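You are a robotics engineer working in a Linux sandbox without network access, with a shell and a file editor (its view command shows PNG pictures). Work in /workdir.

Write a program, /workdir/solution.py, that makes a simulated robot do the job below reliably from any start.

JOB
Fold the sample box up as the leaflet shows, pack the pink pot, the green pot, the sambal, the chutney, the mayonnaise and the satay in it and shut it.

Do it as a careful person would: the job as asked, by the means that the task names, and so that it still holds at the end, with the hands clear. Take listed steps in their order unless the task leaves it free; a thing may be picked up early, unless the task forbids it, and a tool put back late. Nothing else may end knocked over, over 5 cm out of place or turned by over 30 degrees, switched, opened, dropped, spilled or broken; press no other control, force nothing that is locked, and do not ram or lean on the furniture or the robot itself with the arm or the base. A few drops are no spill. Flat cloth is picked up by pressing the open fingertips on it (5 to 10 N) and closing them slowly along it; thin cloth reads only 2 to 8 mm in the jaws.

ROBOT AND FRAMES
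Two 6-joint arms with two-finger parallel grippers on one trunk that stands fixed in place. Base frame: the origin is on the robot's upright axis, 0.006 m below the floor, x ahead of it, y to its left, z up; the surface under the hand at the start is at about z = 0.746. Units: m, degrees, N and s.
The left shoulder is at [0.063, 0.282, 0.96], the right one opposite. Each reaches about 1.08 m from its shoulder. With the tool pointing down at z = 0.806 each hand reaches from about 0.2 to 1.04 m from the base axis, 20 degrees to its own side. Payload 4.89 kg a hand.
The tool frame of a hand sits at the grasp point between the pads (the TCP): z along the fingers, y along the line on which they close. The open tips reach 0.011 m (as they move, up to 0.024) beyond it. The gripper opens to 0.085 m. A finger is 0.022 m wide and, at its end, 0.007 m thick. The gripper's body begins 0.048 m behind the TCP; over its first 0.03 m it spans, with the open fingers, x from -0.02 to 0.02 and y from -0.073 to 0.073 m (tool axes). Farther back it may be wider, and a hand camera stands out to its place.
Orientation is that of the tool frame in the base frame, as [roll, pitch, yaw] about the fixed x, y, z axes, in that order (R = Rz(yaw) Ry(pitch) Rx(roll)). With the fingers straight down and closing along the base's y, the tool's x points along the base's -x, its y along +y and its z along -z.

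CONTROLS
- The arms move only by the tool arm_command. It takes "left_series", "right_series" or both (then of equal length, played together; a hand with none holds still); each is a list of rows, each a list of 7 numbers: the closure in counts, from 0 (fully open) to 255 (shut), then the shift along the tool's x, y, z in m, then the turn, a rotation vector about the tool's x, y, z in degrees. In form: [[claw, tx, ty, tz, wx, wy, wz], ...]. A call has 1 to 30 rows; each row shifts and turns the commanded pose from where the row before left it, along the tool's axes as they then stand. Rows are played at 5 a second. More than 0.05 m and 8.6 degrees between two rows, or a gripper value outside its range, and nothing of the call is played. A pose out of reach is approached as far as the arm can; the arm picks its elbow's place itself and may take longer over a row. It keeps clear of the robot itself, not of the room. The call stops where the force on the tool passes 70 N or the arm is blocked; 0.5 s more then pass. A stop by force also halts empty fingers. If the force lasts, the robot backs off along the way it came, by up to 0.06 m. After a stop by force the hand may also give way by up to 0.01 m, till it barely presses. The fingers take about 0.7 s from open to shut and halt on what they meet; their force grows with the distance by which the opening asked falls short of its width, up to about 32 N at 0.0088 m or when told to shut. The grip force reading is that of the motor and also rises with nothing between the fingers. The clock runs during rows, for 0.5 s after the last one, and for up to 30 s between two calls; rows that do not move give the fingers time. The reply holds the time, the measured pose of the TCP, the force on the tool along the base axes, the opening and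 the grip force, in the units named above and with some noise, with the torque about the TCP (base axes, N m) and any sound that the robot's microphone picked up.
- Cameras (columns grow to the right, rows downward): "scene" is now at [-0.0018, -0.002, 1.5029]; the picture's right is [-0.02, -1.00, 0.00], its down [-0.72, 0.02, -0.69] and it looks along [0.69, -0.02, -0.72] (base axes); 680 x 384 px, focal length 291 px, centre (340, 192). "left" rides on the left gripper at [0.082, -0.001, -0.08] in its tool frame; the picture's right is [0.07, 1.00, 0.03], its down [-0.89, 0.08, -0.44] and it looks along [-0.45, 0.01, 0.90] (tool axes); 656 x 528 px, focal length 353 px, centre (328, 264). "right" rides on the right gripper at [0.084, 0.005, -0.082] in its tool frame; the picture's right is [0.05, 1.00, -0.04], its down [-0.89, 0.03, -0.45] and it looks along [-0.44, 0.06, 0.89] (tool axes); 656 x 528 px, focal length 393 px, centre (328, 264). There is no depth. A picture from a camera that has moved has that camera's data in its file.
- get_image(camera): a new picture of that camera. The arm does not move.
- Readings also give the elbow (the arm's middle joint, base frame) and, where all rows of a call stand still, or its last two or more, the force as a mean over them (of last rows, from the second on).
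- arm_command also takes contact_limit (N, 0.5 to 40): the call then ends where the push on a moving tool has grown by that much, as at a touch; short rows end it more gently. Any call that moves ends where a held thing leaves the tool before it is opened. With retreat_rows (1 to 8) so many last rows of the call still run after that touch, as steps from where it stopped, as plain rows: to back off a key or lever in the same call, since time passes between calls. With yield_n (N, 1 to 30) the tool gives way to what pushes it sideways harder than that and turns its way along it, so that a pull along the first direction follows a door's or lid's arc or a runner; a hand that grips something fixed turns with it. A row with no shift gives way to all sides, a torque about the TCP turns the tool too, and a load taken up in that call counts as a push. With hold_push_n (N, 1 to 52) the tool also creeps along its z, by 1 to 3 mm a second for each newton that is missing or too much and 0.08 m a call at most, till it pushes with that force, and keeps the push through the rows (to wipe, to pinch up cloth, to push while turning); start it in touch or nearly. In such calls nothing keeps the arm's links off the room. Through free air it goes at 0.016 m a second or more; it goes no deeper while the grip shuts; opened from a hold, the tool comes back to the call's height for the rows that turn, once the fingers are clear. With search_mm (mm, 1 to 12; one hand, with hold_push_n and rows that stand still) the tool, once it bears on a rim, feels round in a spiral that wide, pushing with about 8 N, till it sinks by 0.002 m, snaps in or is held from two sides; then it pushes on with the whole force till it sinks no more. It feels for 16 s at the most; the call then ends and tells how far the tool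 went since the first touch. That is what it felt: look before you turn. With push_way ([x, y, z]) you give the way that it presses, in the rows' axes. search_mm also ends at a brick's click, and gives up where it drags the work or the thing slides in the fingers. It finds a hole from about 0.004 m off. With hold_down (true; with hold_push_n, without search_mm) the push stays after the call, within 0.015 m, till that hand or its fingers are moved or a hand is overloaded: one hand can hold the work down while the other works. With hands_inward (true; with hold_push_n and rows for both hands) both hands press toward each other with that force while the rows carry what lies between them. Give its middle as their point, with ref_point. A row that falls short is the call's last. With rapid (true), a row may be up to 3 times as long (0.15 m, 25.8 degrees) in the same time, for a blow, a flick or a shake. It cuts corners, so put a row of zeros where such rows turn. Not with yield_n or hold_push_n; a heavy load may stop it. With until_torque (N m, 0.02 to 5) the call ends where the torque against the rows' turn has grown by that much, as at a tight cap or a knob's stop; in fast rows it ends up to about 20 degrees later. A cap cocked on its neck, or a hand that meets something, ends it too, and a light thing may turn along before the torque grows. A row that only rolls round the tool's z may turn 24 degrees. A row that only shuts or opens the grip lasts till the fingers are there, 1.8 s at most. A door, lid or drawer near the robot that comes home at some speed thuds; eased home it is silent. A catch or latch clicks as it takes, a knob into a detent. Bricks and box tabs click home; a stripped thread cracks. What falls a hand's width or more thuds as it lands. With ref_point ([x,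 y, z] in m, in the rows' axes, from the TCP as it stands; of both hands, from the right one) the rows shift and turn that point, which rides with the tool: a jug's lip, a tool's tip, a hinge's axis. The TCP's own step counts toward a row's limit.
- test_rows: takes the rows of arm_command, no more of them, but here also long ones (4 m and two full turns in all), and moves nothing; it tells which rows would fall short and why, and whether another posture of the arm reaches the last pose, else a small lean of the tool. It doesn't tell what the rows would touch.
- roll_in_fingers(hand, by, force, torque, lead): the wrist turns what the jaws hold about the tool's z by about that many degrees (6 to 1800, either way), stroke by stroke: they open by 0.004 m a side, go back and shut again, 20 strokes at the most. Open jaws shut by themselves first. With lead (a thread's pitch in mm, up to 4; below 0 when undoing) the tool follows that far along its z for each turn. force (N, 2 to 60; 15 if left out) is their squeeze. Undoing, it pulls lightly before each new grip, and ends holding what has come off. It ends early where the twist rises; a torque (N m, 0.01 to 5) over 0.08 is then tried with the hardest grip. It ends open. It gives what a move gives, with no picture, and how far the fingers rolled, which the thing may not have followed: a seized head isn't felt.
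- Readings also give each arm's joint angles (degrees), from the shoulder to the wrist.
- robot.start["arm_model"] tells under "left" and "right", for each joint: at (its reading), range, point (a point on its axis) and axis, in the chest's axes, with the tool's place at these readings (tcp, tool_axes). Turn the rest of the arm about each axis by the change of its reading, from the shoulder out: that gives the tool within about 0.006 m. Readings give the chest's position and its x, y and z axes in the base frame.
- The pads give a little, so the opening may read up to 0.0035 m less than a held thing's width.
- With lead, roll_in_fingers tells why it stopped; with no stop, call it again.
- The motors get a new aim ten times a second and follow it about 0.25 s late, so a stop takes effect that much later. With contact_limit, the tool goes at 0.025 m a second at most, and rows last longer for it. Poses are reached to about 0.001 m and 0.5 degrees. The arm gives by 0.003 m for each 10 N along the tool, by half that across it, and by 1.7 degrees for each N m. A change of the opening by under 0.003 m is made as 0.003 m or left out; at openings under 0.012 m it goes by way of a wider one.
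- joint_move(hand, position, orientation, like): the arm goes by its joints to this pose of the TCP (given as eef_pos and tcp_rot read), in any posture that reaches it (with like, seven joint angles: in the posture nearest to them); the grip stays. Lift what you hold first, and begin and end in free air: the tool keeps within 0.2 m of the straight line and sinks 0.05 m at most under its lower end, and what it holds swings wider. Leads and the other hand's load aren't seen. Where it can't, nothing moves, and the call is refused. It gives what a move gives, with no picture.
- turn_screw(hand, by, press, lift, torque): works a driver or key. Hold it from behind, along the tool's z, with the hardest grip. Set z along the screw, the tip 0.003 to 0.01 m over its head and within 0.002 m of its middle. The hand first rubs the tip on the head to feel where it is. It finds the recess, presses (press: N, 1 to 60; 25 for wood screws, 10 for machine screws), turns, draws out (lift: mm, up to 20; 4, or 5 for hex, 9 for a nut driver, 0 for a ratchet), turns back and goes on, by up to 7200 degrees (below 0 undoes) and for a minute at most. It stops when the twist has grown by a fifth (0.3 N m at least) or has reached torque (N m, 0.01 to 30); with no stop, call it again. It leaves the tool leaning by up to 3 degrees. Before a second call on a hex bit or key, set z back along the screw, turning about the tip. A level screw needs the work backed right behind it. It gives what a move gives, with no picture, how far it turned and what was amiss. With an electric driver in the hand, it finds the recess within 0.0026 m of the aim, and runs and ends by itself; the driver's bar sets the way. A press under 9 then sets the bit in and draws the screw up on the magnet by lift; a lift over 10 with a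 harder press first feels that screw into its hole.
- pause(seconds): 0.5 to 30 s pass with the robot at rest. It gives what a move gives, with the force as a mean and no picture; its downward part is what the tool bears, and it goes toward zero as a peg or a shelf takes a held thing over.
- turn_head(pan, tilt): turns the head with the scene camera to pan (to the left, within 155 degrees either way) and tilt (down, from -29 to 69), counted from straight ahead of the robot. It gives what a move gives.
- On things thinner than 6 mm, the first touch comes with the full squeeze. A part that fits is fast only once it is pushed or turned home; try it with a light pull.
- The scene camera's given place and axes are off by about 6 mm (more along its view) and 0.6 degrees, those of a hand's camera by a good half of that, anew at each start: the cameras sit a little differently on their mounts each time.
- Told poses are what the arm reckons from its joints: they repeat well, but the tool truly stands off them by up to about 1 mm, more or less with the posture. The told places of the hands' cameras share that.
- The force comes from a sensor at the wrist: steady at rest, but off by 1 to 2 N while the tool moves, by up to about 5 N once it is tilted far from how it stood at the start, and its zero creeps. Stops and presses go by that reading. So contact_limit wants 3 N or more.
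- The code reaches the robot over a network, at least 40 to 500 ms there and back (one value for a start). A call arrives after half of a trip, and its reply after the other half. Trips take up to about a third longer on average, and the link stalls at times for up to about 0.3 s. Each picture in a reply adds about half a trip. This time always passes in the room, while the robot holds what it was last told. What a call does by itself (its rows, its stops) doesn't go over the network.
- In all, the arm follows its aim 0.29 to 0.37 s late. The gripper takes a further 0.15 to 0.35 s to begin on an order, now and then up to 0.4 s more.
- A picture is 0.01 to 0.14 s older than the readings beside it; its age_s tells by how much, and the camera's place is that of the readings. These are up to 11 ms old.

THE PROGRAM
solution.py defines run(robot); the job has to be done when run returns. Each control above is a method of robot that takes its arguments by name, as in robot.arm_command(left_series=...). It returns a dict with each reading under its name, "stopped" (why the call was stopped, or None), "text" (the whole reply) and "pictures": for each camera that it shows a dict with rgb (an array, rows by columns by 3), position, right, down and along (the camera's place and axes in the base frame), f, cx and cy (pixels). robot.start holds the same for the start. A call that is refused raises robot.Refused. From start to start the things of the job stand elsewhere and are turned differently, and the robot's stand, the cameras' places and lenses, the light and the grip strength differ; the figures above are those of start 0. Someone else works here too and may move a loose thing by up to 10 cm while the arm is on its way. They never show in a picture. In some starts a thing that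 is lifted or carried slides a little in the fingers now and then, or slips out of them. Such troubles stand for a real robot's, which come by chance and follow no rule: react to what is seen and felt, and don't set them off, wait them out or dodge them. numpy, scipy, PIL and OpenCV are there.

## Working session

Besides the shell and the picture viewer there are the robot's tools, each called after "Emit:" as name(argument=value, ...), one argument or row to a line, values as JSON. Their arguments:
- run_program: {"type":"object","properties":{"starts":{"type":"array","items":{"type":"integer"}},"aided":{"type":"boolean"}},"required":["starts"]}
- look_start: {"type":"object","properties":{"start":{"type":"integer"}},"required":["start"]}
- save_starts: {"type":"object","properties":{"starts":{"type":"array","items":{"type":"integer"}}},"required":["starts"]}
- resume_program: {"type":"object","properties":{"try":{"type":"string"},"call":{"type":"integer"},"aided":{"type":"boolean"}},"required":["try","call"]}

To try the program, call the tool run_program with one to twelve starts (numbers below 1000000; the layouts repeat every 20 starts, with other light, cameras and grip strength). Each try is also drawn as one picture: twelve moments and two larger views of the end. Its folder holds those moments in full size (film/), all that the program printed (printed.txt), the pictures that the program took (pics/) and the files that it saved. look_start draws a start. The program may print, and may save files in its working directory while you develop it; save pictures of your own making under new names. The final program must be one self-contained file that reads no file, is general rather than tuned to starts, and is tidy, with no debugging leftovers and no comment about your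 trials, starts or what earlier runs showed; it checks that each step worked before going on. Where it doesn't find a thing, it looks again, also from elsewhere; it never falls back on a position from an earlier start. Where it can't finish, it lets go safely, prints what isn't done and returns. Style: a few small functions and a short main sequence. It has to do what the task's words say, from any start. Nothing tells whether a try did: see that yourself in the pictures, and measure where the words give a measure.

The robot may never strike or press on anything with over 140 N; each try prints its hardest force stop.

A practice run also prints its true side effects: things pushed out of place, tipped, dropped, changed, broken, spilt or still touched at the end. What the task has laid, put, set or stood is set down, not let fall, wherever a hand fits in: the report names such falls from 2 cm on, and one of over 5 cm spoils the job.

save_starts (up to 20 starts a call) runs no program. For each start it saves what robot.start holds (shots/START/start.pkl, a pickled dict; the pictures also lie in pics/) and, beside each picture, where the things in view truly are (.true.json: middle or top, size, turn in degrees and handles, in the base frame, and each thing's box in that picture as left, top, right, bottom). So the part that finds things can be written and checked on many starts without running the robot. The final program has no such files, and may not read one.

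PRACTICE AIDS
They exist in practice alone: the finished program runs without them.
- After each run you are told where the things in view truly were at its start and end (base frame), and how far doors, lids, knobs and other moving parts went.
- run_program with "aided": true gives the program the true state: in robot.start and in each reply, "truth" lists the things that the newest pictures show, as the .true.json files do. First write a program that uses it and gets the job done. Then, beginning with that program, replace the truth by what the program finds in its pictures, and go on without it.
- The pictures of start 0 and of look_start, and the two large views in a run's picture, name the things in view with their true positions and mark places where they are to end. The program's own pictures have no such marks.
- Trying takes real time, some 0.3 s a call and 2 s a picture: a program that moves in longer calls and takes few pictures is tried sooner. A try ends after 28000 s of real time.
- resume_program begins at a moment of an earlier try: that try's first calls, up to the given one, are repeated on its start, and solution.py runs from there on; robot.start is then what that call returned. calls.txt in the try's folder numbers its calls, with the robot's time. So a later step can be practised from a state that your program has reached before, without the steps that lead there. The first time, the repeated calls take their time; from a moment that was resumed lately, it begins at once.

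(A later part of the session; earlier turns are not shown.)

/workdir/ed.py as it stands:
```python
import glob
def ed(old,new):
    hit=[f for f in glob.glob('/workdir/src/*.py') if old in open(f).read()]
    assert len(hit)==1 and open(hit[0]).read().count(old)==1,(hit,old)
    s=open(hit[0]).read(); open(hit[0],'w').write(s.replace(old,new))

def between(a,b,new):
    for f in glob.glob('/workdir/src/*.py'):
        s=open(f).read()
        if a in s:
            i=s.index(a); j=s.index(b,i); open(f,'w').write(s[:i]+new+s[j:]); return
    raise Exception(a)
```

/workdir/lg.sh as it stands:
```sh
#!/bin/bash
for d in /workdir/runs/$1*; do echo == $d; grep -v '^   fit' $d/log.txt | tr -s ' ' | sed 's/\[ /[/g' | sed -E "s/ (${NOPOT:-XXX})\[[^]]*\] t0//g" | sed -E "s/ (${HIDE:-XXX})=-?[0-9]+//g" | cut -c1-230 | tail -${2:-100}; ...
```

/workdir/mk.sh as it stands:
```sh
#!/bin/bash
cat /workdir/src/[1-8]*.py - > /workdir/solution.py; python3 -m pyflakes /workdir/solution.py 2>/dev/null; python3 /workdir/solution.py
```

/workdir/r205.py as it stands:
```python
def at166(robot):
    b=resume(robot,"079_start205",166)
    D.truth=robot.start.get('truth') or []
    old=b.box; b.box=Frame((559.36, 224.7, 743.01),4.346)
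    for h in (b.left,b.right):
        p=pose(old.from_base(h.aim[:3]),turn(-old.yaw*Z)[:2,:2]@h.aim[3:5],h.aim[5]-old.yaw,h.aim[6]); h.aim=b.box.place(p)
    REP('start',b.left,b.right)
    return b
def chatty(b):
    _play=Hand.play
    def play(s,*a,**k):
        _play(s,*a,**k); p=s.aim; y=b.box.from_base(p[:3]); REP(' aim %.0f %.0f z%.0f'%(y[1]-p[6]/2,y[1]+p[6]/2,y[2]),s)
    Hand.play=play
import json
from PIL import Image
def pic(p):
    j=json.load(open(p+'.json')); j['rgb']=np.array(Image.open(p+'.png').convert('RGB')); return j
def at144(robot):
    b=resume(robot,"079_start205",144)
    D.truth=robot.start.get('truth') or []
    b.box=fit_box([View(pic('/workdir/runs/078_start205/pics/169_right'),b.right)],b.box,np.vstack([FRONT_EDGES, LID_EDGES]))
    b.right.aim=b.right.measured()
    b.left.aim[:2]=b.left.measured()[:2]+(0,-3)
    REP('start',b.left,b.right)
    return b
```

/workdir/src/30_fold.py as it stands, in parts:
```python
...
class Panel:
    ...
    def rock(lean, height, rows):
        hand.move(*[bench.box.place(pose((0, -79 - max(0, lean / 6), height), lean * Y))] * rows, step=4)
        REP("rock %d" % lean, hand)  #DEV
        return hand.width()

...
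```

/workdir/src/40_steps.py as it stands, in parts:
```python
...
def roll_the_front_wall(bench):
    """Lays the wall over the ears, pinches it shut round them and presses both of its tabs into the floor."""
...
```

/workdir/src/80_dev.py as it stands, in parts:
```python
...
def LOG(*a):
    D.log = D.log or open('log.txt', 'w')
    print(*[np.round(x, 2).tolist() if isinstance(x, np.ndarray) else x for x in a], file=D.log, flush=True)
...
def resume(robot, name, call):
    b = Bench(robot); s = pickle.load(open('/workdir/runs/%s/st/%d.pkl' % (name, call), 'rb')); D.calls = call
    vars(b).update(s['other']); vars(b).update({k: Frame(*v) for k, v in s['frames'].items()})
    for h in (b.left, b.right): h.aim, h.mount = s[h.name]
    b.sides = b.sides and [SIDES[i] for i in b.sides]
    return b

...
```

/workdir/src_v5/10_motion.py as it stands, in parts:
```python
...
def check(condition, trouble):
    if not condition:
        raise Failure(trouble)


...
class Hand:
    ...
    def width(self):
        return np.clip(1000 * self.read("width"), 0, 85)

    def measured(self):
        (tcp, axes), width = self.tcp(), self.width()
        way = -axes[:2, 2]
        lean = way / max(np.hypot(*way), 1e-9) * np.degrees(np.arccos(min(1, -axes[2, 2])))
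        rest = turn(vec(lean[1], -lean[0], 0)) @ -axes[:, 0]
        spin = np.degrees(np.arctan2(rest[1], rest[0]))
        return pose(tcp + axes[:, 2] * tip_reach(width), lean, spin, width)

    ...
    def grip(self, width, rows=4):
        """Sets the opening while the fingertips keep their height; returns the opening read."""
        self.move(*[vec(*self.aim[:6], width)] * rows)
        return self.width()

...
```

Emit:
resume_program(
  try="078_start205",
  call=144,
  aided=true,
)

```text
start 205: the program ran to its end; ended at 538 s after 53 calls; force stops 0; side effects: sample box is still touched; picture: runs/082_start205/film.png
truly, at the start (base frame, m): sample box middle [0.565, 0.196, 0.745], turned 73.0 degrees; pink pot middle [0.684, -0.029, 0.758], turned -136.0 degrees; sample box inside top [0.563, 0.197, 0.746], turned 73.0 degrees; green pot middle [0.703, -0.128, 0.758], turned -59.0 degrees; sambal middle [0.578, -0.103, 0.758], turned -49.0 degrees; chutney middle [0.445, -0.111, 0.758], turned 6.0 degrees; mayonnaise middle [0.521, -0.045, 0.758], turned 61.0 degrees; satay middle [0.44, -0.199, 0.758], turned -51.0 degrees; top rail middle [0.679, -0.248, 0.749], turned -4.0 degrees; top rail middle [0.638, -0.302, 0.749], turned 0.0 degrees; sample box back wall middle [0.466, 0.226, 0.745], turned to -0.0 degrees (shut 90.0, open 0.0); sample box left side middle [0.528, 0.078, 0.745], turned to 0.0 degrees (shut 90.0, open 0.0); peg cap middle [0.775, -0.353, 0.751], turned 104.0 degrees; sample box left back ear middle [0.43, 0.109, 0.745], turned to 0.0 degrees (shut 90.0, open 0.0); sample box front wall middle [0.663, 0.166, 0.745], turned to -0.0 degrees (shut 90.0, open 0.0); sample box right side middle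 [0.601, 0.314, 0.745], turned to 0.0 degrees (shut 90.0, open 0.0)
truly, at the end (base frame, m): sample box middle [0.556, 0.225, 0.745], turned 4.0 degrees; pink pot middle [0.684, -0.029, 0.758], turned -136.0 degrees; sample box inside top [0.556, 0.226, 0.746], turned 4.0 degrees; green pot middle [0.703, -0.128, 0.758], turned -59.0 degrees; sambal middle [0.578, -0.103, 0.758], turned -49.0 degrees; chutney middle [0.445, -0.111, 0.758], turned 6.0 degrees; mayonnaise middle [0.521, -0.045, 0.758], turned 61.0 degrees; satay middle [0.44, -0.199, 0.758], turned -51.0 degrees; sample box wall top middle [0.562, 0.146, 0.788], turned to 89.9 degrees (shut 90.0, open 0.0); sample box back wall middle [0.548, 0.328, 0.745], turned to 0.0 degrees (shut 90.0, open 0.0); sample box inner wall middle [0.561, 0.15, 0.767], turned to 89.1 degrees (shut 90.0, open 0.0); sample box front wall middle [0.562, 0.143, 0.766], turned to 89.3 degrees (shut 90.0, open 0.0); sample box left back ear middle [0.473, 0.296, 0.766], turned to 92.2 degrees (shut 90.0, open 0.0); sample box right back ear middle [0.627, 0.309, 0.766], turned to 88.7 degrees (shut 90.0, open 0.0); sample box left front ear middle [0.487, 0.141, 0.767], turned to 89.5 degrees (shut 90.0, open 0.0); sample box left side middle [0.454, 0.217, 0.766], turned to 89.2 degrees (shut 90.0, open 0.0)
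truly, parts that move: sample box back wall turns from 90 (shut) to 0 (open) degrees: -0 at the start, -0.1 to -0 on the way, 0 at the end; sample box left side turns from 90 (shut) to 0 (open) degrees: 0 at the start, 0 to 139.5 on the way, 89.2 at the end; sample box left back ear turns from 90 (shut) to 0 (open) degrees: 0 at the start, -10.8 to 157.2 on the way, 92.2 at the end; sample box front wall turns from 90 (shut) to 0 (open) degrees: -0 at the start, -0 to 91.9 on the way, 89.3 at the end; sample box right side turns from 90 (shut) to 0 (open) degrees: 0 at the start, 0 to 139.9 on the way, 88.3 at the end; sample box right lid wing turns from 90 (shut) to 0 (open) degrees: 0 at the start, 0 to 0 on the way, 0 at the end; sample box right back ear turns from 90 (shut) to 0 (open) degrees: 0 at the start, -11.5 to 152.3 on the way, 88.7 at the end; sample box lid turns from 90 (shut) to 0 (open) degrees: 0 at the start, 0 to 0 on the way, -0 at the end
```

```bash
cd /workdir && export NOPOT='pin|gre|sam|chu|may|sat'; ./lg.sh 082
```

```text
== /workdir/runs/082_start205
144 start l[-2 50 7] w0.0 F[-1 4 38] r[-8 -146 212] w61.2 F[-1 1 -2] e[0 0 0] FW=34 LBE=92 LFE=80 LS=78 RBE=89 RS=78
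145 aim -192 -192 z70 r[0 -192 70] w0.0 F[0 1 0] e[0 0 0] IW=1 WT=14
146 aim -192 -192 z30 r[0 -192 29] w0.0 F[0 0 0] e[0 0 0]
147 aim -80 -80 z62 r[0 -80 62] w0.0 F[0 -2 0] e[0 0 0] FW=83 LFE=88 RFE=88 WT=44
148 aim -50 -50 z49 r[1 -50 53] w0.0 F[1 -4 9] e[0 0 0] FW=92 IW=48 LFE=98 RFE=98 WT=37
148 roof r[1 -50 53] w0.0 F[1 -4 9] e[0 0 0]
149 aim 47 47 z110 l[-6 48 109] w0.0 F[0 0 0] e[0 0 0] IW=45 LS=80 RS=80 WT=44
150 aim 2 48 z70 l[-109 26 69] w45.6 F[0 0 0] e[0 0 0] IW=41 RFE=100 WT=48
151 aim 2 48 z18 l[-110 25 17] w45.6 F[0 0 0] e[0 0 0] IW=38 LS=82 RS=82 WT=52
152 aim 25 25 z18 l[-104 26 17] w3.2 F[0 1 0] e[-3 1 0] FW=90 LFE=90 LS=92 RFE=98 WT=54
152 ratchet l[-104 26 17] w3.2 F[0 1 0] e[-3 1 0]
153 aim 2 48 z18 l[-110 26 17] w44.9 F[0 0 0] e[-5 0 0] FW=89 IW=36 LS=87 RFE=97 WT=56
154 aim 2 48 z110 l[-110 26 110] w44.9 F[0 0 0] e[-5 0 0]
155 aim 3 48 z70 l[103 25 69] w44.9 F[0 0 0] e[-5 0 0] RFE=94 WT=58
156 aim 3 48 z18 l[102 24 17] w44.9 F[-1 0 0] e[-5 0 0]
157 aim 25 25 z18 l[97 24 17] w2.9 F[-1 -1 1] e[-3 0 0] FW=86 RFE=90 RS=92 WT=60
157 ratchet l[97 24 17] w2.9 F[-1 -1 1] e[-3 0 0]
158 aim 3 48 z18 l[102 25 17] w44.9 F[0 0 0] e[-3 0 0] LS=85 RS=85
159 aim 3 48 z110 l[102 25 110] w44.9 F[0 0 0] e[-3 0 0] WT=62
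160 aim 206 266 z247 l[13 237 247] w60.0 F[0 0 0] e[-3 0 0] FW=84 IW=35
162 aim 50 50 z70 l[-3 50 69] w0.0 F[0 0 0] e[1 -1 0] WT=63
163 aim 50 50 z14 l[-3 50 14] w0.0 F[0 0 0] e[1 -1 0]
164 aim 50 50 z-8 l[-3 50 7] w0.0 F[-9 -3 44] e[1 -1 0]
165 aim 49 49 z-6 l[-3 50 7] w0.0 F[-1 -1 36] e[1 -1 0]
166 aim 49 49 z-6 l[-3 50 7] w0.0 F[2 -1 38] e[1 0 0]
166 hold l[-3 50 7] w0.0 F[2 -1 38] e[1 0 0]
167 aim -50 -50 z49 r[0 -50 50] w0.0 F[2 0 2] e[1 0 0] FW=83 LFE=88 RFE=88
168 aim -65 -50 z50 r[0 -57 51] w14.9 F[2 0 3] e[1 0 0]
169 aim -85 -50 z52 r[0 -67 52] w35.2 F[0 1 3] e[1 0 0] IW=36
170 aim -105 -50 z53 r[0 -76 55] w55.6 F[1 1 3] e[1 0 0] FW=80
171 aim -125 -50 z55 r[0 -86 56] w76.0 F[2 2 3] e[1 0 0]
172 aim -125 -51 z32 r[0 -86 33] w73.6 F[-2 3 5] e[1 -1 0] FW=83 IW=51 WT=71
173 aim -105 -51 z32 r[0 -77 33] w54.4 F[0 0 4] e[1 -1 0]
174 aim -86 -51 z32 r[1 -68 33] w35.2 F[1 0 3] e[1 -1 0] FW=86 LFE=90 RFE=90
175 aim -85 -54 z18 r[1 -69 20] w31.9 F[-1 2 3] e[1 -1 0] IW=53 WT=87
177 aim 49 49 z-6 l[-2 51 7] w0.0 F[-7 3 39] e[1 0 0] FW=89 IW=57 WT=94 stopped in row 4 (right hand): the held thing left the tool; the commanded pose is now the measured one
177 aim -84 -57 z14 r[0 -70 15] w25.6 F[2 -2 0] e[1 0 0]
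178 aim -84 -57 z14 r[0 -70 15] w25.6 F[2 -1 1] e[1 0 0]
180 aim 49 49 z-6 l[-1 51 7] w0.0 F[-4 3 39] e[1 0 0] IW=76 WT=83 stopped in row 4 (right hand): the held thing left the tool; the commanded pose is now the measured one
180 aim -83 -63 z16 r[0 -73 17] w20.8 F[1 0 -1] e[1 0 0]
181 aim -84 -64 z16 r[-1 -73 17] w20.8 F[1 2 1] e[1 0 0]
183 aim 51 51 z7 l[-1 51 7] w0.0 F[0 0 1] e[2 0 0] IW=91 WT=74 stopped in row 4 (right hand): the held thing left the tool; the commanded pose is now the measured one stopped in row 1 (right hand): the held thing left the tool; th
184 aim 49 49 z-6 l[-1 51 7] w0.0 F[-1 2 37] e[2 0 0]
184 aim -83 -68 z23 r[0 -75 23] w16.1 F[2 0 -1] e[2 0 0]
185 aim -83 -68 z21 r[0 -75 23] w16.1 F[-1 -1 3] e[2 0 0]
186 aim -83 -73 z23 r[0 -77 22] w12.0 F[1 4 -2] e[2 0 0] IW=102 WT=71
187 aim -79 -79 z23 r[0 -78 23] w9.2 F[1 5 -2] e[2 0 0] IW=110
187 rock 0 r[0 -78 23] w9.2 F[1 5 -2] e[2 0 0]
188 aim -79 -79 z16 r[0 -78 23] w9.2 F[-5 2 13] e[2 0 0]
188 rock 0 r[0 -78 23] w9.2 F[-5 2 13] e[2 0 0]
189 aim -80 -80 z16 r[0 -78 22] w10.0 F[-5 0 13] e[2 0 0] FW=91
189 rock 4 r[0 -78 22] w10.0 F[-5 0 13] e[2 0 0]
190 aim -80 -80 z16 r[0 -79 22] w10.8 F[-6 -2 12] e[2 0 0] IW=108
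190 rock 8 r[0 -79 22] w10.8 F[-6 -2 12] e[2 0 0]
191 aim -81 -81 z16 r[0 -80 22] w12.4 F[-5 -2 11] e[2 0 0] IW=107 WT=73
191 rock 12 r[0 -80 22] w12.4 F[-5 -2 11] e[2 0 0]
192 aim -109 -53 z16 r[0 -82 16] w55.9 F[1 0 0] e[2 0 0] IW=104
193 aim -109 -53 z110 r[-1 -81 110] w55.9 F[0 0 1] e[2 0 0] LS=88 RS=88
194 aim -77 -77 z70 r[0 -77 70] w0.0 F[-1 1 0] e[2 0 0] WT=75
195 aim -77 -77 z56 r[-1 -78 56] w0.0 F[0 1 0] e[2 0 0]
196 aim -76 -76 z30 r[0 -76 46] w0.0 F[-5 -2 32] e[2 0 0] IW=89 WT=90 heard: click, click
196 seat r[0 -76 46] w0.0 F[-5 -2 32] e[2 0 0]
197 aim -77 -77 z56 r[0 -78 56] w0.0 F[0 1 -1] e[2 0 0] FW=89
```

```bash
cd /workdir && python3 - <<'E'
from ed import ed, between
ed('''        thickness = rock(lean, 23, 15)
        if thickness < 9.9:
            break
    for lean in (0, 4, 8, 12):
        rock(lean, 16, 6)
    hand.grip(56)
    check(4 < thickness < 12, "the front wall is not rolled over the ears")
''','''        if not 9.9 < rock(lean, 23, 15) < 26:
            break
    check(4 < hand.width() < 12, "the front wall is not rolled over the ears")
    for lean in (0, 4, 8, 12):
        rock(lean, 16, 6)
    hand.grip(56)
''')
E
cat r205.py - <<'E' | ./mk.sh
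def run(robot):
    b=resume(robot,"079_start205",144)
    for h in (b.left,b.right): h.aim=h.measured()
    try: roll_the_front_wall(b)
    except Failure as e: LOG(e)
E
```

```text
(no output)
```

Emit:
resume_program(
  try="078_start205",
  call=198,
  aided=true,
)

```text
start 205: the program ran to its end; ended at 717 s after 63 calls; force stops 0; side effects: sample box is still touched; sample box inner is still touched; picture: runs/083_start205/film.png
truly, at the start (base frame, m): sample box middle [0.565, 0.196, 0.745], turned 73.0 degrees; pink pot middle [0.684, -0.029, 0.758], turned -136.0 degrees; sample box inside top [0.563, 0.197, 0.746], turned 73.0 degrees; green pot middle [0.703, -0.128, 0.758], turned -59.0 degrees; sambal middle [0.578, -0.103, 0.758], turned -49.0 degrees; chutney middle [0.445, -0.111, 0.758], turned 6.0 degrees; mayonnaise middle [0.521, -0.045, 0.758], turned 61.0 degrees; satay middle [0.44, -0.199, 0.758], turned -51.0 degrees; top rail middle [0.679, -0.248, 0.749], turned -4.0 degrees; top rail middle [0.638, -0.302, 0.749], turned 0.0 degrees; sample box back wall middle [0.466, 0.226, 0.745], turned to -0.0 degrees (shut 90.0, open 0.0); sample box left side middle [0.528, 0.078, 0.745], turned to 0.0 degrees (shut 90.0, open 0.0); peg cap middle [0.775, -0.353, 0.751], turned 104.0 degrees; sample box left back ear middle [0.43, 0.109, 0.745], turned to 0.0 degrees (shut 90.0, open 0.0); sample box front wall middle [0.663, 0.166, 0.745], turned to -0.0 degrees (shut 90.0, open 0.0); sample box right side middle [0.601, 0.314, 0.745], turned to 0.0 degrees (shut 90.0, open 0.0)
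truly, at the end (base frame, m): sample box middle [0.562, 0.225, 0.745], turned 5.0 degrees; pink pot middle [0.684, -0.029, 0.758], turned -136.0 degrees; sample box inside top [0.562, 0.227, 0.746], turned 5.0 degrees; sambal middle [0.578, -0.103, 0.758], turned -49.0 degrees; chutney middle [0.445, -0.111, 0.758], turned 6.0 degrees; mayonnaise middle [0.521, -0.045, 0.758], turned 61.0 degrees; satay middle [0.44, -0.199, 0.758], turned -51.0 degrees; sample box back wall middle [0.554, 0.328, 0.745], turned to 0.0 degrees (shut 90.0, open 0.0); sample box inner wall middle [0.569, 0.141, 0.794], turned to 75.4 degrees (shut 90.0, open 0.0); sample box wall top middle [0.571, 0.121, 0.785], turned to 29.6 degrees (shut 90.0, open 0.0); sample box right back ear middle [0.635, 0.31, 0.769], turned to 88.7 degrees (shut 90.0, open 0.0); sample box left back ear middle [0.476, 0.296, 0.769], turned to 92.2 degrees (shut 90.0, open 0.0); sample box front wall middle [0.57, 0.133, 0.763], turned to 58.1 degrees (shut 90.0, open 0.0); sample box right side middle [0.666, 0.234, 0.766], turned to 83.1 degrees (shut 90.0, open 0.0); sample box left side middle [0.458, 0.217, 0.766], turned to 82.9 degrees (shut 90.0, open 0.0); sample box lid middle [0.546, 0.426, 0.745], turned to -0.0 degrees (shut 90.0, open 0.0)
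truly, parts that move: sample box back wall turns from 90 (shut) to 0 (open) degrees: -0 at the start, -0 to 0.2 on the way, 0 at the end; sample box left side turns from 90 (shut) to 0 (open) degrees: 0 at the start, 0 to 92.1 on the way, 82.9 at the end; sample box left back ear turns from 90 (shut) to 0 (open) degrees: 0 at the start, 0 to 92.3 on the way, 92.2 at the end; sample box front wall turns from 90 (shut) to 0 (open) degrees: -0 at the start, -0 to 100.2 on the way, 58.1 at the end; sample box right side turns from 90 (shut) to 0 (open) degrees: 0 at the start, 0 to 91.9 on the way, 83.1 at the end; sample box inner wall turns from 90 (shut) to 0 (open) degrees: 35.6 at the start, 2.6 to 120 on the way, 75.4 at the end; sample box wall top turns from 90 (shut) to 0 (open) degrees: 63.5 at the start, -2.7 to 64.3 on the way, 29.6 at the end; sample box right back ear turns from 90 (shut) to 0 (open) degrees: 88.7 at the start, 88.7 to 88.7 on the way, 88.7 at the end
```

```bash
cd /workdir && export NOPOT='pin|gre|sam|chu|may|sat'; ./lg.sh 083; ./mk.sh </dev/null
```

```text
== /workdir/runs/083_start205
149 hold l[1 50 7] w0.0 F[0 0 38] e[2 1 0] FW=56 LBE=92 LS=73 RBE=89 RFE=86 RS=75 WT=20
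155 roof r[1 -52 56] w0.0 F[1 -7 14] e[-1 -2 0] FW=92 IW=61 LFE=100 LS=76 RFE=95
159 ratchet l[-101 26 18] w2.9 F[-3 0 3] e[-1 -2 0] FW=91 IW=51 LFE=92 LS=92 RFE=97 RS=80 WT=40
164 ratchet l[101 26 18] w2.9 F[0 1 0] e[0 -2 1] FW=89 IW=48 LFE=90 LS=86 RFE=90 RS=92 WT=44
173 hold l[0 51 7] w0.0 F[-2 -1 39] e[0 0 -1] FW=88 RS=85 WT=46
187 rock 0 r[-1 -78 22] w9.2 F[2 3 -4] e[0 0 -1] FW=91 IW=120 RS=88 WT=59
188 rock 0 r[0 -78 22] w9.2 F[-3 -1 11] e[0 0 -1]
189 rock 4 r[0 -78 22] w9.6 F[-5 -2 8] e[0 0 -1]
190 rock 8 r[0 -79 22] w10.3 F[-2 -5 8] e[0 0 0]
191 rock 12 r[1 -79 22] w12.0 F[-3 -5 10] e[0 0 0]
196 seat r[0 -73 45] w0.0 F[-4 3 29] e[0 0 0] FW=60 IW=90 LFE=88 RS=90 WT=34
201 seat r[-55 -73 45] w0.0 F[-4 0 31] e[0 0 0] LS=90
206 seat r[55 -73 45] w0.0 F[-5 3 28] e[0 0 0]
the front wall's tabs did not click home
```

Emit:
run_program(
  starts=[206,207,208,209,210,211,212,213],
  aided=true,
)

```text
start 206: the program ran to its end; ended at 862 s after 325 calls; force stops 0; side effects: none; picture: runs/084_start206/film.png
truly, at the start (base frame, m): sample box middle [0.562, 0.142, 0.738], turned 9.0 degrees; pink pot middle [0.85, -0.188, 0.752], turned -179.0 degrees; sample box inside top [0.562, 0.143, 0.74], turned 9.0 degrees; green pot middle [0.699, -0.069, 0.752], turned 122.0 degrees; sambal middle [0.752, -0.162, 0.752], turned -129.0 degrees; chutney middle [0.535, -0.246, 0.752], turned -116.0 degrees; mayonnaise middle [0.626, -0.18, 0.752], turned -173.0 degrees; satay middle [0.494, -0.097, 0.752], turned 84.0 degrees; sample box right back ear middle [0.667, 0.262, 0.738], turned to 0.0 degrees (shut 90.0, open 0.0); sample box right lid wing middle [0.642, 0.361, 0.738], turned to 0.0 degrees (shut 90.0, open 0.0); sample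 box right side middle [0.684, 0.161, 0.738], turned to 0.0 degrees (shut 90.0, open 0.0); top rail middle [0.698, -0.374, 0.743], turned -1.0 degrees; sample box back wall middle [0.546, 0.243, 0.738], turned to -0.0 degrees (shut 90.0, open 0.0); top rail middle [0.662, -0.293, 0.743], turned 7.0 degrees; sample box lid middle [0.53, 0.34, 0.738], turned to 0.0 degrees (shut 90.0, open 0.0); rack frame middle [0.649, -0.555, 0.765], turned -88.0 degrees
truly, at the end (base frame, m): sample box middle [0.573, 0.11, 0.738], turned 4.0 degrees; pink pot middle [0.85, -0.188, 0.752], turned -179.0 degrees; sample box inside top [0.573, 0.112, 0.74], turned 4.0 degrees; green pot middle [0.699, -0.069, 0.752], turned 122.0 degrees; sambal middle [0.752, -0.162, 0.752], turned -129.0 degrees; chutney middle [0.535, -0.246, 0.752], turned -116.0 degrees; mayonnaise middle [0.626, -0.18, 0.752], turned -173.0 degrees; satay middle [0.494, -0.097, 0.752], turned 84.0 degrees; sample box lid flap middle [0.558, 0.327, 0.892], turned to 62.3 degrees (shut 90.0, open 0.0); sample box left lid wing middle [0.466, 0.261, 0.836], turned to 93.6 degrees (shut 90.0, open 0.0); sample box lid middle [0.561, 0.277, 0.822], turned to 0.1 degrees (shut 90.0, open 0.0); sample box right lid wing middle [0.658, 0.275, 0.836], turned to 91.5 degrees (shut 90.0, open 0.0); sample box left back ear middle [0.49, 0.184, 0.76], turned to 87.8 degrees (shut 90.0, open 0.0); sample box back wall middle [0.566, 0.207, 0.754], turned to 44.1 degrees (shut 90.0, open 0.0); rack frame middle [0.649, -0.555, 0.765], turned -88.0 degrees; top rail middle [0.662, -0.293, 0.743], turned 7.0 degrees
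truly, parts that move: sample box right back ear turns from 90 (shut) to 0 (open) degrees: 0 at the start, -5.5 to 155.4 on the way, 89.4 at the end; sample box right lid wing turns from 90 (shut) to 0 (open) degrees: 0 at the start, 0 to 154 on the way, 91.5 at the end; sample box right side turns from 90 (shut) to 0 (open) degrees: 0 at the start, 0 to 137 on the way, 89.2 at the end; sample box back wall turns from 90 (shut) to 0 (open) degrees: -0 at the start, -0.1 to 90.6 on the way, 44.1 at the end; sample box lid turns from 90 (shut) to 0 (open) degrees: 0 at the start, -0.2 to 0.4 on the way, 0.1 at the end; sample box right front ear turns from 90 (shut) to 0 (open) degrees: -0 at the start, -5.6 to 137.8 on the way, 89.5 at the end; sample box lid flap turns from 90 (shut) to 0 (open) degrees: 0 at the start, 0 to 106.4 on the way, 62.3 at the end; sample box left lid wing turns from 90 (shut) to 0 (open) degrees: 0 at the start, 0 to 157.3 on the way, 93.6 at the end
Trying to press the front wall home: the box is lost from sight
Trying to press the front wall home: the box is lost from sight
Trying to press the front wall home: the box is lost from sight
Trying to press the front wall home: the box is lost from sight
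Not done: press the front wall home, pack the pink pot, pack the green pot, pack the sambal, pack the chutney, pack the mayonnaise, pack the satay, count the pots, shut the lid

start 207: the program ran to its end; ended at 1332 s after 493 calls; force stops 0; side effects: none; picture: runs/084_start207/film.png
truly, at the start (base frame, m): sample box middle [0.503, 0.216, 0.736], turned 23.0 degrees; pink pot middle [0.573, -0.024, 0.749], turned -4.0 degrees; sample box inside top [0.503, 0.218, 0.737], turned 23.0 degrees; green pot middle [0.368, -0.088, 0.749], turned 44.0 degrees; sambal middle [0.475, -0.086, 0.749], turned 111.0 degrees; chutney middle [0.724, -0.104, 0.749], turned 112.0 degrees; mayonnaise middle [0.41, 0.003, 0.749], turned -140.0 degrees; satay middle [0.67, 0.008, 0.749], turned -29.0 degrees; top rail middle [0.622, -0.178, 0.74], turned 1.0 degrees; top rail middle [0.629, -0.232, 0.74], turned -3.0 degrees; sample box front wall middle [0.543, 0.121, 0.736], turned to -0.0 degrees (shut 90.0, open 0.0); sample box wall top middle [0.552, 0.098, 0.736], turned to -0.0 degrees (shut 90.0, open 0.0); sample box right side middle [0.617, 0.263, 0.736], turned to 0.0 degrees (shut 90.0, open 0.0); sample box back wall middle [0.464, 0.312, 0.736], turned to -0.0 degrees (shut 90.0, open 0.0); sample box inner wall middle [0.562, 0.075, 0.736], turned to 0.0 degrees (shut 90.0, open 0.0); sample box left side middle [0.389, 0.169, 0.736], turned to 0.0 degrees (shut 90.0, open 0.0)
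truly, at the end (base frame, m): sample box inside top [0.578, 0.168, 0.737], turned 5.0 degrees; rack frame middle [0.605, -0.413, 0.762], turned -89.0 degrees; sample box back wall middle [0.571, 0.248, 0.757], turned to 87.4 degrees (shut 90.0, open 0.0); sample box left lid wing middle [0.482, 0.162, 0.759], turned to 91.4 degrees (shut 90.0, open 0.0); sample box left side middle [0.477, 0.157, 0.757], turned to 89.6 degrees (shut 90.0, open 0.0); sample box lid middle [0.578, 0.173, 0.775], turned to 95.1 degrees (shut 90.0, open 0.0); top rail middle [0.629, -0.232, 0.74], turned -3.0 degrees
truly, parts that move: sample box front wall turns from 90 (shut) to 0 (open) degrees: -0 at the start, -0 to 92.6 on the way, 89.3 at the end; sample box wall top turns from 90 (shut) to 0 (open) degrees: -0 at the start, -0 to 97.8 on the way, 92.9 at the end; sample box right side turns from 90 (shut) to 0 (open) degrees: 0 at the start, 0 to 139 on the way, 89.1 at the end; sample box back wall turns from 90 (shut) to 0 (open) degrees: -0 at the start, -0.1 to 91.4 on the way, 87.4 at the end; sample box inner wall turns from 90 (shut) to 0 (open) degrees: 0 at the start, -1.3 to 109.2 on the way, 86.2 at the end; sample box left side turns from 90 (shut) to 0 (open) degrees: 0 at the start, 0 to 139.1 on the way, 89.6 at the end; sample box lid turns from 90 (shut) to 0 (open) degrees: 0 at the start, -0.1 to 95.1 on the way, 95.1 at the end; sample box lid flap turns from 90 (shut) to 0 (open) degrees: 0 at the start, 0 to 105.6 on the way, 84.5 at the end
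The box is folded, packed and shut.

start 208: the program ran to its end; ended at 1315 s after 503 calls; force stops 0; side effects: none; picture: runs/084_start208/film.png
truly, at the start (base frame, m): sample box middle [0.718, 0.069, 0.751], turned 11.0 degrees; pink pot middle [0.635, -0.137, 0.765], turned 96.0 degrees; sample box inside top [0.718, 0.07, 0.753], turned 11.0 degrees; green pot middle [0.881, -0.25, 0.765], turned -13.0 degrees; sambal middle [0.593, -0.283, 0.765], turned -121.0 degrees; chutney middle [0.701, -0.252, 0.765], turned -84.0 degrees; mayonnaise middle [0.727, -0.172, 0.765], turned -108.0 degrees; satay middle [0.512, -0.211, 0.765], turned -118.0 degrees; sample box back wall middle [0.698, 0.17, 0.751], turned to -0.0 degrees (shut 90.0, open 0.0); sample box left back ear middle [0.578, 0.146, 0.751], turned to 0.0 degrees (shut 90.0, open 0.0); sample box lid middle [0.679, 0.266, 0.751], turned to 0.0 degrees (shut 90.0, open 0.0); sample box left lid wing middle [0.567, 0.247, 0.751], turned to 0.0 degrees (shut 90.0, open 0.0); top rail middle [0.711, -0.38, 0.756], turned -7.0 degrees; sample box left side middle [0.597, 0.045, 0.751], turned to 0.0 degrees (shut 90.0, open 0.0); top rail middle [0.691, -0.433, 0.756], turned -6.0 degrees; sample box right back ear middle [0.819, 0.193, 0.751], turned to 0.0 degrees (shut 90.0, open 0.0)
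truly, at the end (base frame, m): sample box inside top [0.575, 0.113, 0.753], turned 4.0 degrees; sample box back wall middle [0.569, 0.193, 0.773], turned to 89.9 degrees (shut 90.0, open 0.0); top rail middle [0.691, -0.433, 0.756], turned -6.0 degrees; top rail middle [0.711, -0.38, 0.756], turned -7.0 degrees; rack frame middle [0.653, -0.614, 0.778], turned -96.0 degrees; sample box left lid wing middle [0.479, 0.107, 0.774], turned to 93.7 degrees (shut 90.0, open 0.0); sample box left side middle [0.474, 0.104, 0.773], turned to 89.4 degrees (shut 90.0, open 0.0); sample box lid middle [0.575, 0.117, 0.791], turned to 92.6 degrees (shut 90.0, open 0.0)
truly, parts that move: sample box back wall turns from 90 (shut) to 0 (open) degrees: -0 at the start, -0.1 to 91.3 on the way, 89.9 at the end; sample box left back ear turns from 90 (shut) to 0 (open) degrees: 0 at the start, -15.5 to 155.4 on the way, 89.5 at the end; sample box lid turns from 90 (shut) to 0 (open) degrees: 0 at the start, -0.1 to 92.6 on the way, 92.6 at the end; sample box left lid wing turns from 90 (shut) to 0 (open) degrees: 0 at the start, 0 to 157.4 on the way, 93.7 at the end; sample box left side turns from 90 (shut) to 0 (open) degrees: 0 at the start, 0 to 141.6 on the way, 89.4 at the end; sample box right back ear turns from 90 (shut) to 0 (open) degrees: 0 at the start, -12.9 to 156.3 on the way, 89.5 at the end; sample box left front ear turns from 90 (shut) to 0 (open) degrees: -0 at the start, -15.6 to 139 on the way, 89.5 at the end; sample box inner wall turns from 90 (shut) to 0 (open) degrees: 0 at the start, 0 to 105 on the way, 87.7 at the end
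The box is folded, packed and shut.

start 209: the program ran to its end; ended at 1398 s after 506 calls; force stops 0; side effects: none; picture: runs/084_start209/film.png
truly, at the start (base frame, m): sample box middle [0.585, 0.188, 0.737], turned 94.0 degrees; pink pot middle [0.775, -0.099, 0.751], turned 98.0 degrees; sample box inside top [0.583, 0.188, 0.738], turned 94.0 degrees; green pot middle [0.936, -0.169, 0.751], turned -15.0 degrees; sambal middle [0.555, -0.123, 0.751], turned 173.0 degrees; chutney middle [0.56, -0.026, 0.751], turned -95.0 degrees; mayonnaise middle [0.816, -0.003, 0.751], turned -1.0 degrees; satay middle [0.648, -0.011, 0.751], turned -173.0 degrees; top rail middle [0.682, -0.197, 0.741], turned -7.0 degrees; top rail middle [0.683, -0.257, 0.741], turned -11.0 degrees; sample box front wall middle [0.688, 0.195, 0.737], turned to -0.0 degrees (shut 90.0, open 0.0); sample box wall top middle [0.713, 0.197, 0.737], turned to -0.0 degrees (shut 90.0, open 0.0); sample box right side middle [0.576, 0.311, 0.737], turned to 0.0 degrees (shut 90.0, open 0.0); sample box inner wall middle [0.737, 0.198, 0.737], turned to 0.0 degrees (shut 90.0, open 0.0); sample box right front ear middle [0.682, 0.318, 0.737], turned to -0.0 degrees (shut 90.0, open 0.0); sample box back wall middle [0.482, 0.181, 0.737], turned to -0.0 degrees (shut 90.0, open 0.0)
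truly, at the end (base frame, m): sample box inside top [0.579, 0.148, 0.738], turned 5.0 degrees; rack frame middle [0.62, -0.46, 0.763], turned -104.0 degrees; sample box back wall middle [0.572, 0.229, 0.759], turned to 87.2 degrees (shut 90.0, open 0.0); sample box left lid wing middle [0.482, 0.143, 0.76], turned to 91.9 degrees (shut 90.0, open 0.0); sample box left side middle [0.477, 0.138, 0.759], turned to 89.6 degrees (shut 90.0, open 0.0); sample box lid middle [0.578, 0.153, 0.777], turned to 95.2 degrees (shut 90.0, open 0.0); top rail middle [0.683, -0.257, 0.741], turned -11.0 degrees
truly, parts that move: sample box front wall turns from 90 (shut) to 0 (open) degrees: -0 at the start, -0 to 92 on the way, 89.3 at the end; sample box wall top turns from 90 (shut) to 0 (open) degrees: -0 at the start, -0 to 98 on the way, 90.2 at the end; sample box right side turns from 90 (shut) to 0 (open) degrees: 0 at the start, 0 to 138.6 on the way, 89.2 at the end; sample box inner wall turns from 90 (shut) to 0 (open) degrees: 0 at the start, -1.4 to 107 on the way, 88.9 at the end; sample box right front ear turns from 90 (shut) to 0 (open) degrees: -0 at the start, -8.8 to 138.2 on the way, 89.5 at the end; sample box back wall turns from 90 (shut) to 0 (open) degrees: -0 at the start, -0.1 to 90.6 on the way, 87.2 at the end; sample box right back ear turns from 90 (shut) to 0 (open) degrees: 0 at the start, -8.8 to 155.3 on the way, 89.3 at the end; sample box right lid wing turns from 90 (shut) to 0 (open) degrees: 0 at the start, 0 to 155.5 on the way, 92.2 at the end
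The box is folded, packed and shut.

start 210: the program ran to its end; ended at 1177 s after 493 calls; force stops 0; side effects: none; picture: runs/084_start210/film.png
truly, at the start (base frame, m): sample box middle [0.626, 0.285, 0.742], turned 0.0 degrees; pink pot middle [0.64, 0.012, 0.756], turned 134.0 degrees; sample box inside top [0.626, 0.286, 0.743], turned 0.0 degrees; green pot middle [0.804, -0.11, 0.756], turned 94.0 degrees; sambal middle [0.718, 0.014, 0.756], turned 57.0 degrees; chutney middle [0.837, -0.043, 0.756], turned 19.0 degrees; mayonnaise middle [0.536, 0.079, 0.756], turned 83.0 degrees; satay middle [0.642, -0.055, 0.756], turned 85.0 degrees; top rail middle [0.603, -0.143, 0.747], turned -8.0 degrees; top rail middle [0.668, -0.215, 0.747], turned 0.0 degrees; sample box back wall middle [0.626, 0.388, 0.742], turned to -0.0 degrees (shut 90.0, open 0.0); sample box lid middle [0.626, 0.486, 0.742], turned to 0.0 degrees (shut 90.0, open 0.0); sample box right back ear middle [0.749, 0.387, 0.742], turned to 0.0 degrees (shut 90.0, open 0.0); sample box left back ear middle [0.503, 0.388, 0.742], turned to 0.0 degrees (shut 90.0, open 0.0); sample box right lid wing middle [0.74, 0.489, 0.742], turned to 0.0 degrees (shut 90.0, open 0.0); sample box left lid wing middle [0.513, 0.489, 0.742], turned to 0.0 degrees (shut 90.0, open 0.0)
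truly, at the end (base frame, m): sample box inside top [0.572, 0.242, 0.743], turned 4.0 degrees; sample box back wall middle [0.567, 0.323, 0.764], turned to 87.8 degrees (shut 90.0, open 0.0); sample box left lid wing middle [0.477, 0.238, 0.765], turned to 94.3 degrees (shut 90.0, open 0.0); sample box left side middle [0.471, 0.233, 0.764], turned to 89.5 degrees (shut 90.0, open 0.0); sample box lid middle [0.572, 0.247, 0.782], turned to 94.6 degrees (shut 90.0, open 0.0); rack frame middle [0.629, -0.421, 0.768], turned -86.0 degrees; sample box wall top middle [0.578, 0.162, 0.785], turned to 92.5 degrees (shut 90.0, open 0.0); sample box lid flap middle [0.578, 0.17, 0.761], turned to 85.1 degrees (shut 90.0, open 0.0); sample box inner wall middle [0.578, 0.166, 0.764], turned to 86.6 degrees (shut 90.0, open 0.0); sample box right side middle [0.674, 0.248, 0.764], turned to 89.5 degrees (shut 90.0, open 0.0); sample box front wall middle [0.578, 0.159, 0.764], turned to 89.3 degrees (shut 90.0, open 0.0)
truly, parts that move: sample box back wall turns from 90 (shut) to 0 (open) degrees: -0 at the start, -0.1 to 91.3 on the way, 87.8 at the end; sample box lid turns from 90 (shut) to 0 (open) degrees: 0 at the start, -0.2 to 94.6 on the way, 94.6 at the end; sample box right back ear turns from 90 (shut) to 0 (open) degrees: 0 at the start, -7 to 154.4 on the way, 89.4 at the end; sample box left back ear turns from 90 (shut) to 0 (open) degrees: 0 at the start, -13 to 153.9 on the way, 89.4 at the end; sample box right lid wing turns from 90 (shut) to 0 (open) degrees: 0 at the start, 0 to 157.1 on the way, 93.3 at the end; sample box left lid wing turns from 90 (shut) to 0 (open) degrees: 0 at the start, 0 to 158.7 on the way, 94.3 at the end; sample box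 left side turns from 90 (shut) to 0 (open) degrees: 0 at the start, 0 to 140.6 on the way, 89.5 at the end; sample box inner wall turns from 90 (shut) to 0 (open) degrees: 0 at the start, 0 to 109.3 on the way, 86.6 at the end
The box is folded, packed and shut.

start 211: the program ran to its end; ended at 1252 s after 514 calls; force stops 0; side effects: none; picture: runs/084_start211/film.png
truly, at the start (base frame, m): sample box middle [0.695, 0.145, 0.735], turned -3.0 degrees; pink pot middle [0.724, -0.188, 0.747], turned -114.0 degrees; sample box inside top [0.695, 0.146, 0.736], turned -3.0 degrees; green pot middle [0.954, -0.121, 0.747], turned -28.0 degrees; sambal middle [0.8, -0.067, 0.747], turned 168.0 degrees; chutney middle [0.818, -0.175, 0.747], turned -112.0 degrees; mayonnaise middle [0.592, -0.049, 0.747], turned 59.0 degrees; satay middle [0.619, -0.187, 0.747], turned -36.0 degrees; sample box left back ear middle [0.577, 0.253, 0.735], turned to 0.0 degrees (shut 90.0, open 0.0); sample box back wall middle [0.7, 0.248, 0.735], turned to -0.0 degrees (shut 90.0, open 0.0); sample box left lid wing middle [0.591, 0.354, 0.735], turned to 0.0 degrees (shut 90.0, open 0.0); sample box lid middle [0.705, 0.346, 0.735], turned to 0.0 degrees (shut 90.0, open 0.0); sample box left side middle [0.572, 0.151, 0.735], turned to 0.0 degrees (shut 90.0, open 0.0); rack frame middle [0.753, -0.482, 0.761], turned -83.0 degrees; sample box lid flap middle [0.709, 0.439, 0.735], turned to 0.0 degrees (shut 90.0, open 0.0); sample box right lid wing middle [0.818, 0.343, 0.735], turned to 0.0 degrees (shut 90.0, open 0.0)
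truly, at the end (base frame, m): sample box inside top [0.578, 0.11, 0.736], turned 4.0 degrees; sample box back wall middle [0.572, 0.191, 0.756], turned to 87.2 degrees (shut 90.0, open 0.0); sample box left lid wing middle [0.482, 0.106, 0.758], turned to 93.6 degrees (shut 90.0, open 0.0)
truly, parts that move: sample box left back ear turns from 90 (shut) to 0 (open) degrees: 0 at the start, -8.8 to 154.3 on the way, 89.3 at the end; sample box back wall turns from 90 (shut) to 0 (open) degrees: -0 at the start, -0.1 to 91 on the way, 87.2 at the end; sample box left lid wing turns from 90 (shut) to 0 (open) degrees: 0 at the start, 0 to 157.6 on the way, 93.6 at the end; sample box lid turns from 90 (shut) to 0 (open) degrees: 0 at the start, 0 to 95.2 on the way, 95.2 at the end; sample box left side turns from 90 (shut) to 0 (open) degrees: 0 at the start, 0 to 138.6 on the way, 89.7 at the end; sample box lid flap turns from 90 (shut) to 0 (open) degrees: 0 at the start, 0 to 106.9 on the way, 84.3 at the end; sample box right lid wing turns from 90 (shut) to 0 (open) degrees: 0 at the start, 0 to 156.6 on the way, 93 at the end; sample box inner wall turns from 90 (shut) to 0 (open) degrees: 0 at the start, -0.5 to 112 on the way, 85.3 at the end
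The box is folded, packed and shut.

start 212: the program ran to its end; ended at 1269 s after 509 calls; force stops 0; side effects: pot sambal broken; picture: runs/084_start212/film.png
truly, at the start (base frame, m): sample box middle [0.664, 0.213, 0.739], turned 125.0 degrees; pink pot middle [0.888, -0.088, 0.752], turned -72.0 degrees; sample box inside top [0.663, 0.212, 0.741], turned 125.0 degrees; green pot middle [0.55, -0.141, 0.752], turned -129.0 degrees; sambal middle [0.815, -0.106, 0.752], turned 18.0 degrees; chutney middle [0.706, -0.082, 0.752], turned 147.0 degrees; mayonnaise middle [0.571, -0.05, 0.752], turned -165.0 degrees; satay middle [0.813, 0.002, 0.752], turned -91.0 degrees; rack frame middle [0.777, -0.419, 0.766], turned -83.0 degrees; sample box right side middle [0.594, 0.314, 0.739], turned to 0.0 degrees (shut 90.0, open 0.0); top rail middle [0.745, -0.231, 0.744], turned 8.0 degrees; sample box right back ear middle [0.51, 0.256, 0.739], turned to 0.0 degrees (shut 90.0, open 0.0); sample box right front ear middle [0.681, 0.374, 0.739], turned to -0.0 degrees (shut 90.0, open 0.0); top rail middle [0.759, -0.17, 0.744], turned 10.0 degrees; sample box front wall middle [0.749, 0.271, 0.739], turned to -0.0 degrees (shut 90.0, open 0.0); sample box back wall middle [0.579, 0.154, 0.739], turned to -0.0 degrees (shut 90.0, open 0.0)
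truly, at the end (base frame, m): sample box inside top [0.577, 0.109, 0.741], turned 4.0 degrees; sample box back wall middle [0.571, 0.19, 0.761], turned to 87.2 degrees (shut 90.0, open 0.0); sample box left lid wing middle [0.481, 0.105, 0.762], turned to 93.6 degrees (shut 90.0, open 0.0); sample box lid middle [0.576, 0.115, 0.779], turned to 95.2 degrees (shut 90.0, open 0.0); sample box left side middle [0.476, 0.1, 0.761], turned to 89.7 degrees (shut 90.0, open 0.0)
truly, parts that move: sample box right side turns from 90 (shut) to 0 (open) degrees: 0 at the start, 0 to 137.6 on the way, 89 at the end; sample box right back ear turns from 90 (shut) to 0 (open) degrees: 0 at the start, -6.6 to 156.1 on the way, 89.3 at the end; sample box right front ear turns from 90 (shut) to 0 (open) degrees: -0 at the start, -6.7 to 139.1 on the way, 89.5 at the end; sample box front wall turns from 90 (shut) to 0 (open) degrees: -0 at the start, -0 to 92.3 on the way, 89.3 at the end; sample box back wall turns from 90 (shut) to 0 (open) degrees: -0 at the start, -0.2 to 91.5 on the way, 87.2 at the end; sample box right lid wing turns from 90 (shut) to 0 (open) degrees: 0 at the start, 0 to 155 on the way, 92 at the end; sample box wall top turns from 90 (shut) to 0 (open) degrees: -0 at the start, -0 to 97.6 on the way, 93.7 at the end; sample box left side turns from 90 (shut) to 0 (open) degrees: 0 at the start, 0 to 138.6 on the way, 89.7 at the end
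The box is folded, packed and shut.

start 213: the program ran to its end; ended at 1260 s after 512 calls; force stops 0; side effects: none; picture: runs/084_start213/film.png
truly, at the start (base frame, m): sample box middle [0.638, 0.249, 0.745], turned 94.0 degrees; pink pot middle [0.762, -0.037, 0.759], turned 158.0 degrees; sample box inside top [0.637, 0.249, 0.747], turned 94.0 degrees; green pot middle [0.691, 0.063, 0.759], turned -131.0 degrees; sambal middle [0.632, -0.017, 0.759], turned -57.0 degrees; chutney middle [0.558, -0.014, 0.759], turned -93.0 degrees; mayonnaise middle [0.903, -0.082, 0.759], turned 78.0 degrees; satay middle [0.883, -0.16, 0.759], turned -134.0 degrees; sample box right side middle [0.631, 0.372, 0.745], turned to 0.0 degrees (shut 90.0, open 0.0); sample box front wall middle [0.741, 0.256, 0.745], turned to -0.0 degrees (shut 90.0, open 0.0); sample box right front ear middle [0.736, 0.379, 0.745], turned to -0.0 degrees (shut 90.0, open 0.0); sample box wall top middle [0.766, 0.258, 0.745], turned to -0.0 degrees (shut 90.0, open 0.0); sample box back wall middle [0.535, 0.243, 0.745], turned to -0.0 degrees (shut 90.0, open 0.0); sample box inner wall middle [0.791, 0.259, 0.745], turned to 0.0 degrees (shut 90.0, open 0.0); sample box right back ear middle [0.528, 0.366, 0.745], turned to 0.0 degrees (shut 90.0, open 0.0); sample box left side middle [0.646, 0.126, 0.745], turned to 0.0 degrees (shut 90.0, open 0.0)
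truly, at the end (base frame, m): sample box inside top [0.579, 0.22, 0.747], turned 4.0 degrees; rack frame middle [0.605, -0.442, 0.772], turned -105.0 degrees; sample box back wall middle [0.573, 0.3, 0.767], turned to 88.3 degrees (shut 90.0, open 0.0); sample box left lid wing middle [0.482, 0.215, 0.769], turned to 90.4 degrees (shut 90.0, open 0.0); sample box left side middle [0.477, 0.211, 0.767], turned to 89.5 degrees (shut 90.0, open 0.0); sample box lid middle [0.578, 0.224, 0.785], turned to 94.2 degrees (shut 90.0, open 0.0); top rail middle [0.635, -0.244, 0.75], turned -11.0 degrees; sample box wall top middle [0.584, 0.14, 0.788], turned to 92.3 degrees (shut 90.0, open 0.0); sample box lid flap middle [0.584, 0.148, 0.765], turned to 85.5 degrees (shut 90.0, open 0.0); sample box right side middle [0.68, 0.225, 0.767], turned to 89.5 degrees (shut 90.0, open 0.0); sample box inner wall middle [0.584, 0.143, 0.767], turned to 86.8 degrees (shut 90.0, open 0.0); sample box front wall middle [0.585, 0.136, 0.767], turned to 89.3 degrees (shut 90.0, open 0.0)
truly, parts that move: sample box right side turns from 90 (shut) to 0 (open) degrees: 0 at the start, 0 to 140.6 on the way, 89.5 at the end; sample box front wall turns from 90 (shut) to 0 (open) degrees: -0 at the start, -0 to 92.6 on the way, 89.3 at the end; sample box right front ear turns from 90 (shut) to 0 (open) degrees: -0 at the start, -13 to 139 on the way, 89.5 at the end; sample box wall top turns from 90 (shut) to 0 (open) degrees: -0 at the start, -0 to 98.1 on the way, 92.3 at the end; sample box back wall turns from 90 (shut) to 0 (open) degrees: -0 at the start, -0.2 to 91.8 on the way, 88.3 at the end; sample box inner wall turns from 90 (shut) to 0 (open) degrees: 0 at the start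, 0 to 111.7 on the way, 86.8 at the end; sample box right back ear turns from 90 (shut) to 0 (open) degrees: 0 at the start, -13 to 154.2 on the way, 89.4 at the end; sample box left side turns from 90 (shut) to 0 (open) degrees: 0 at the start, 0 to 140.6 on the way, 89.5 at the end
The box is folded, packed and shut.
```

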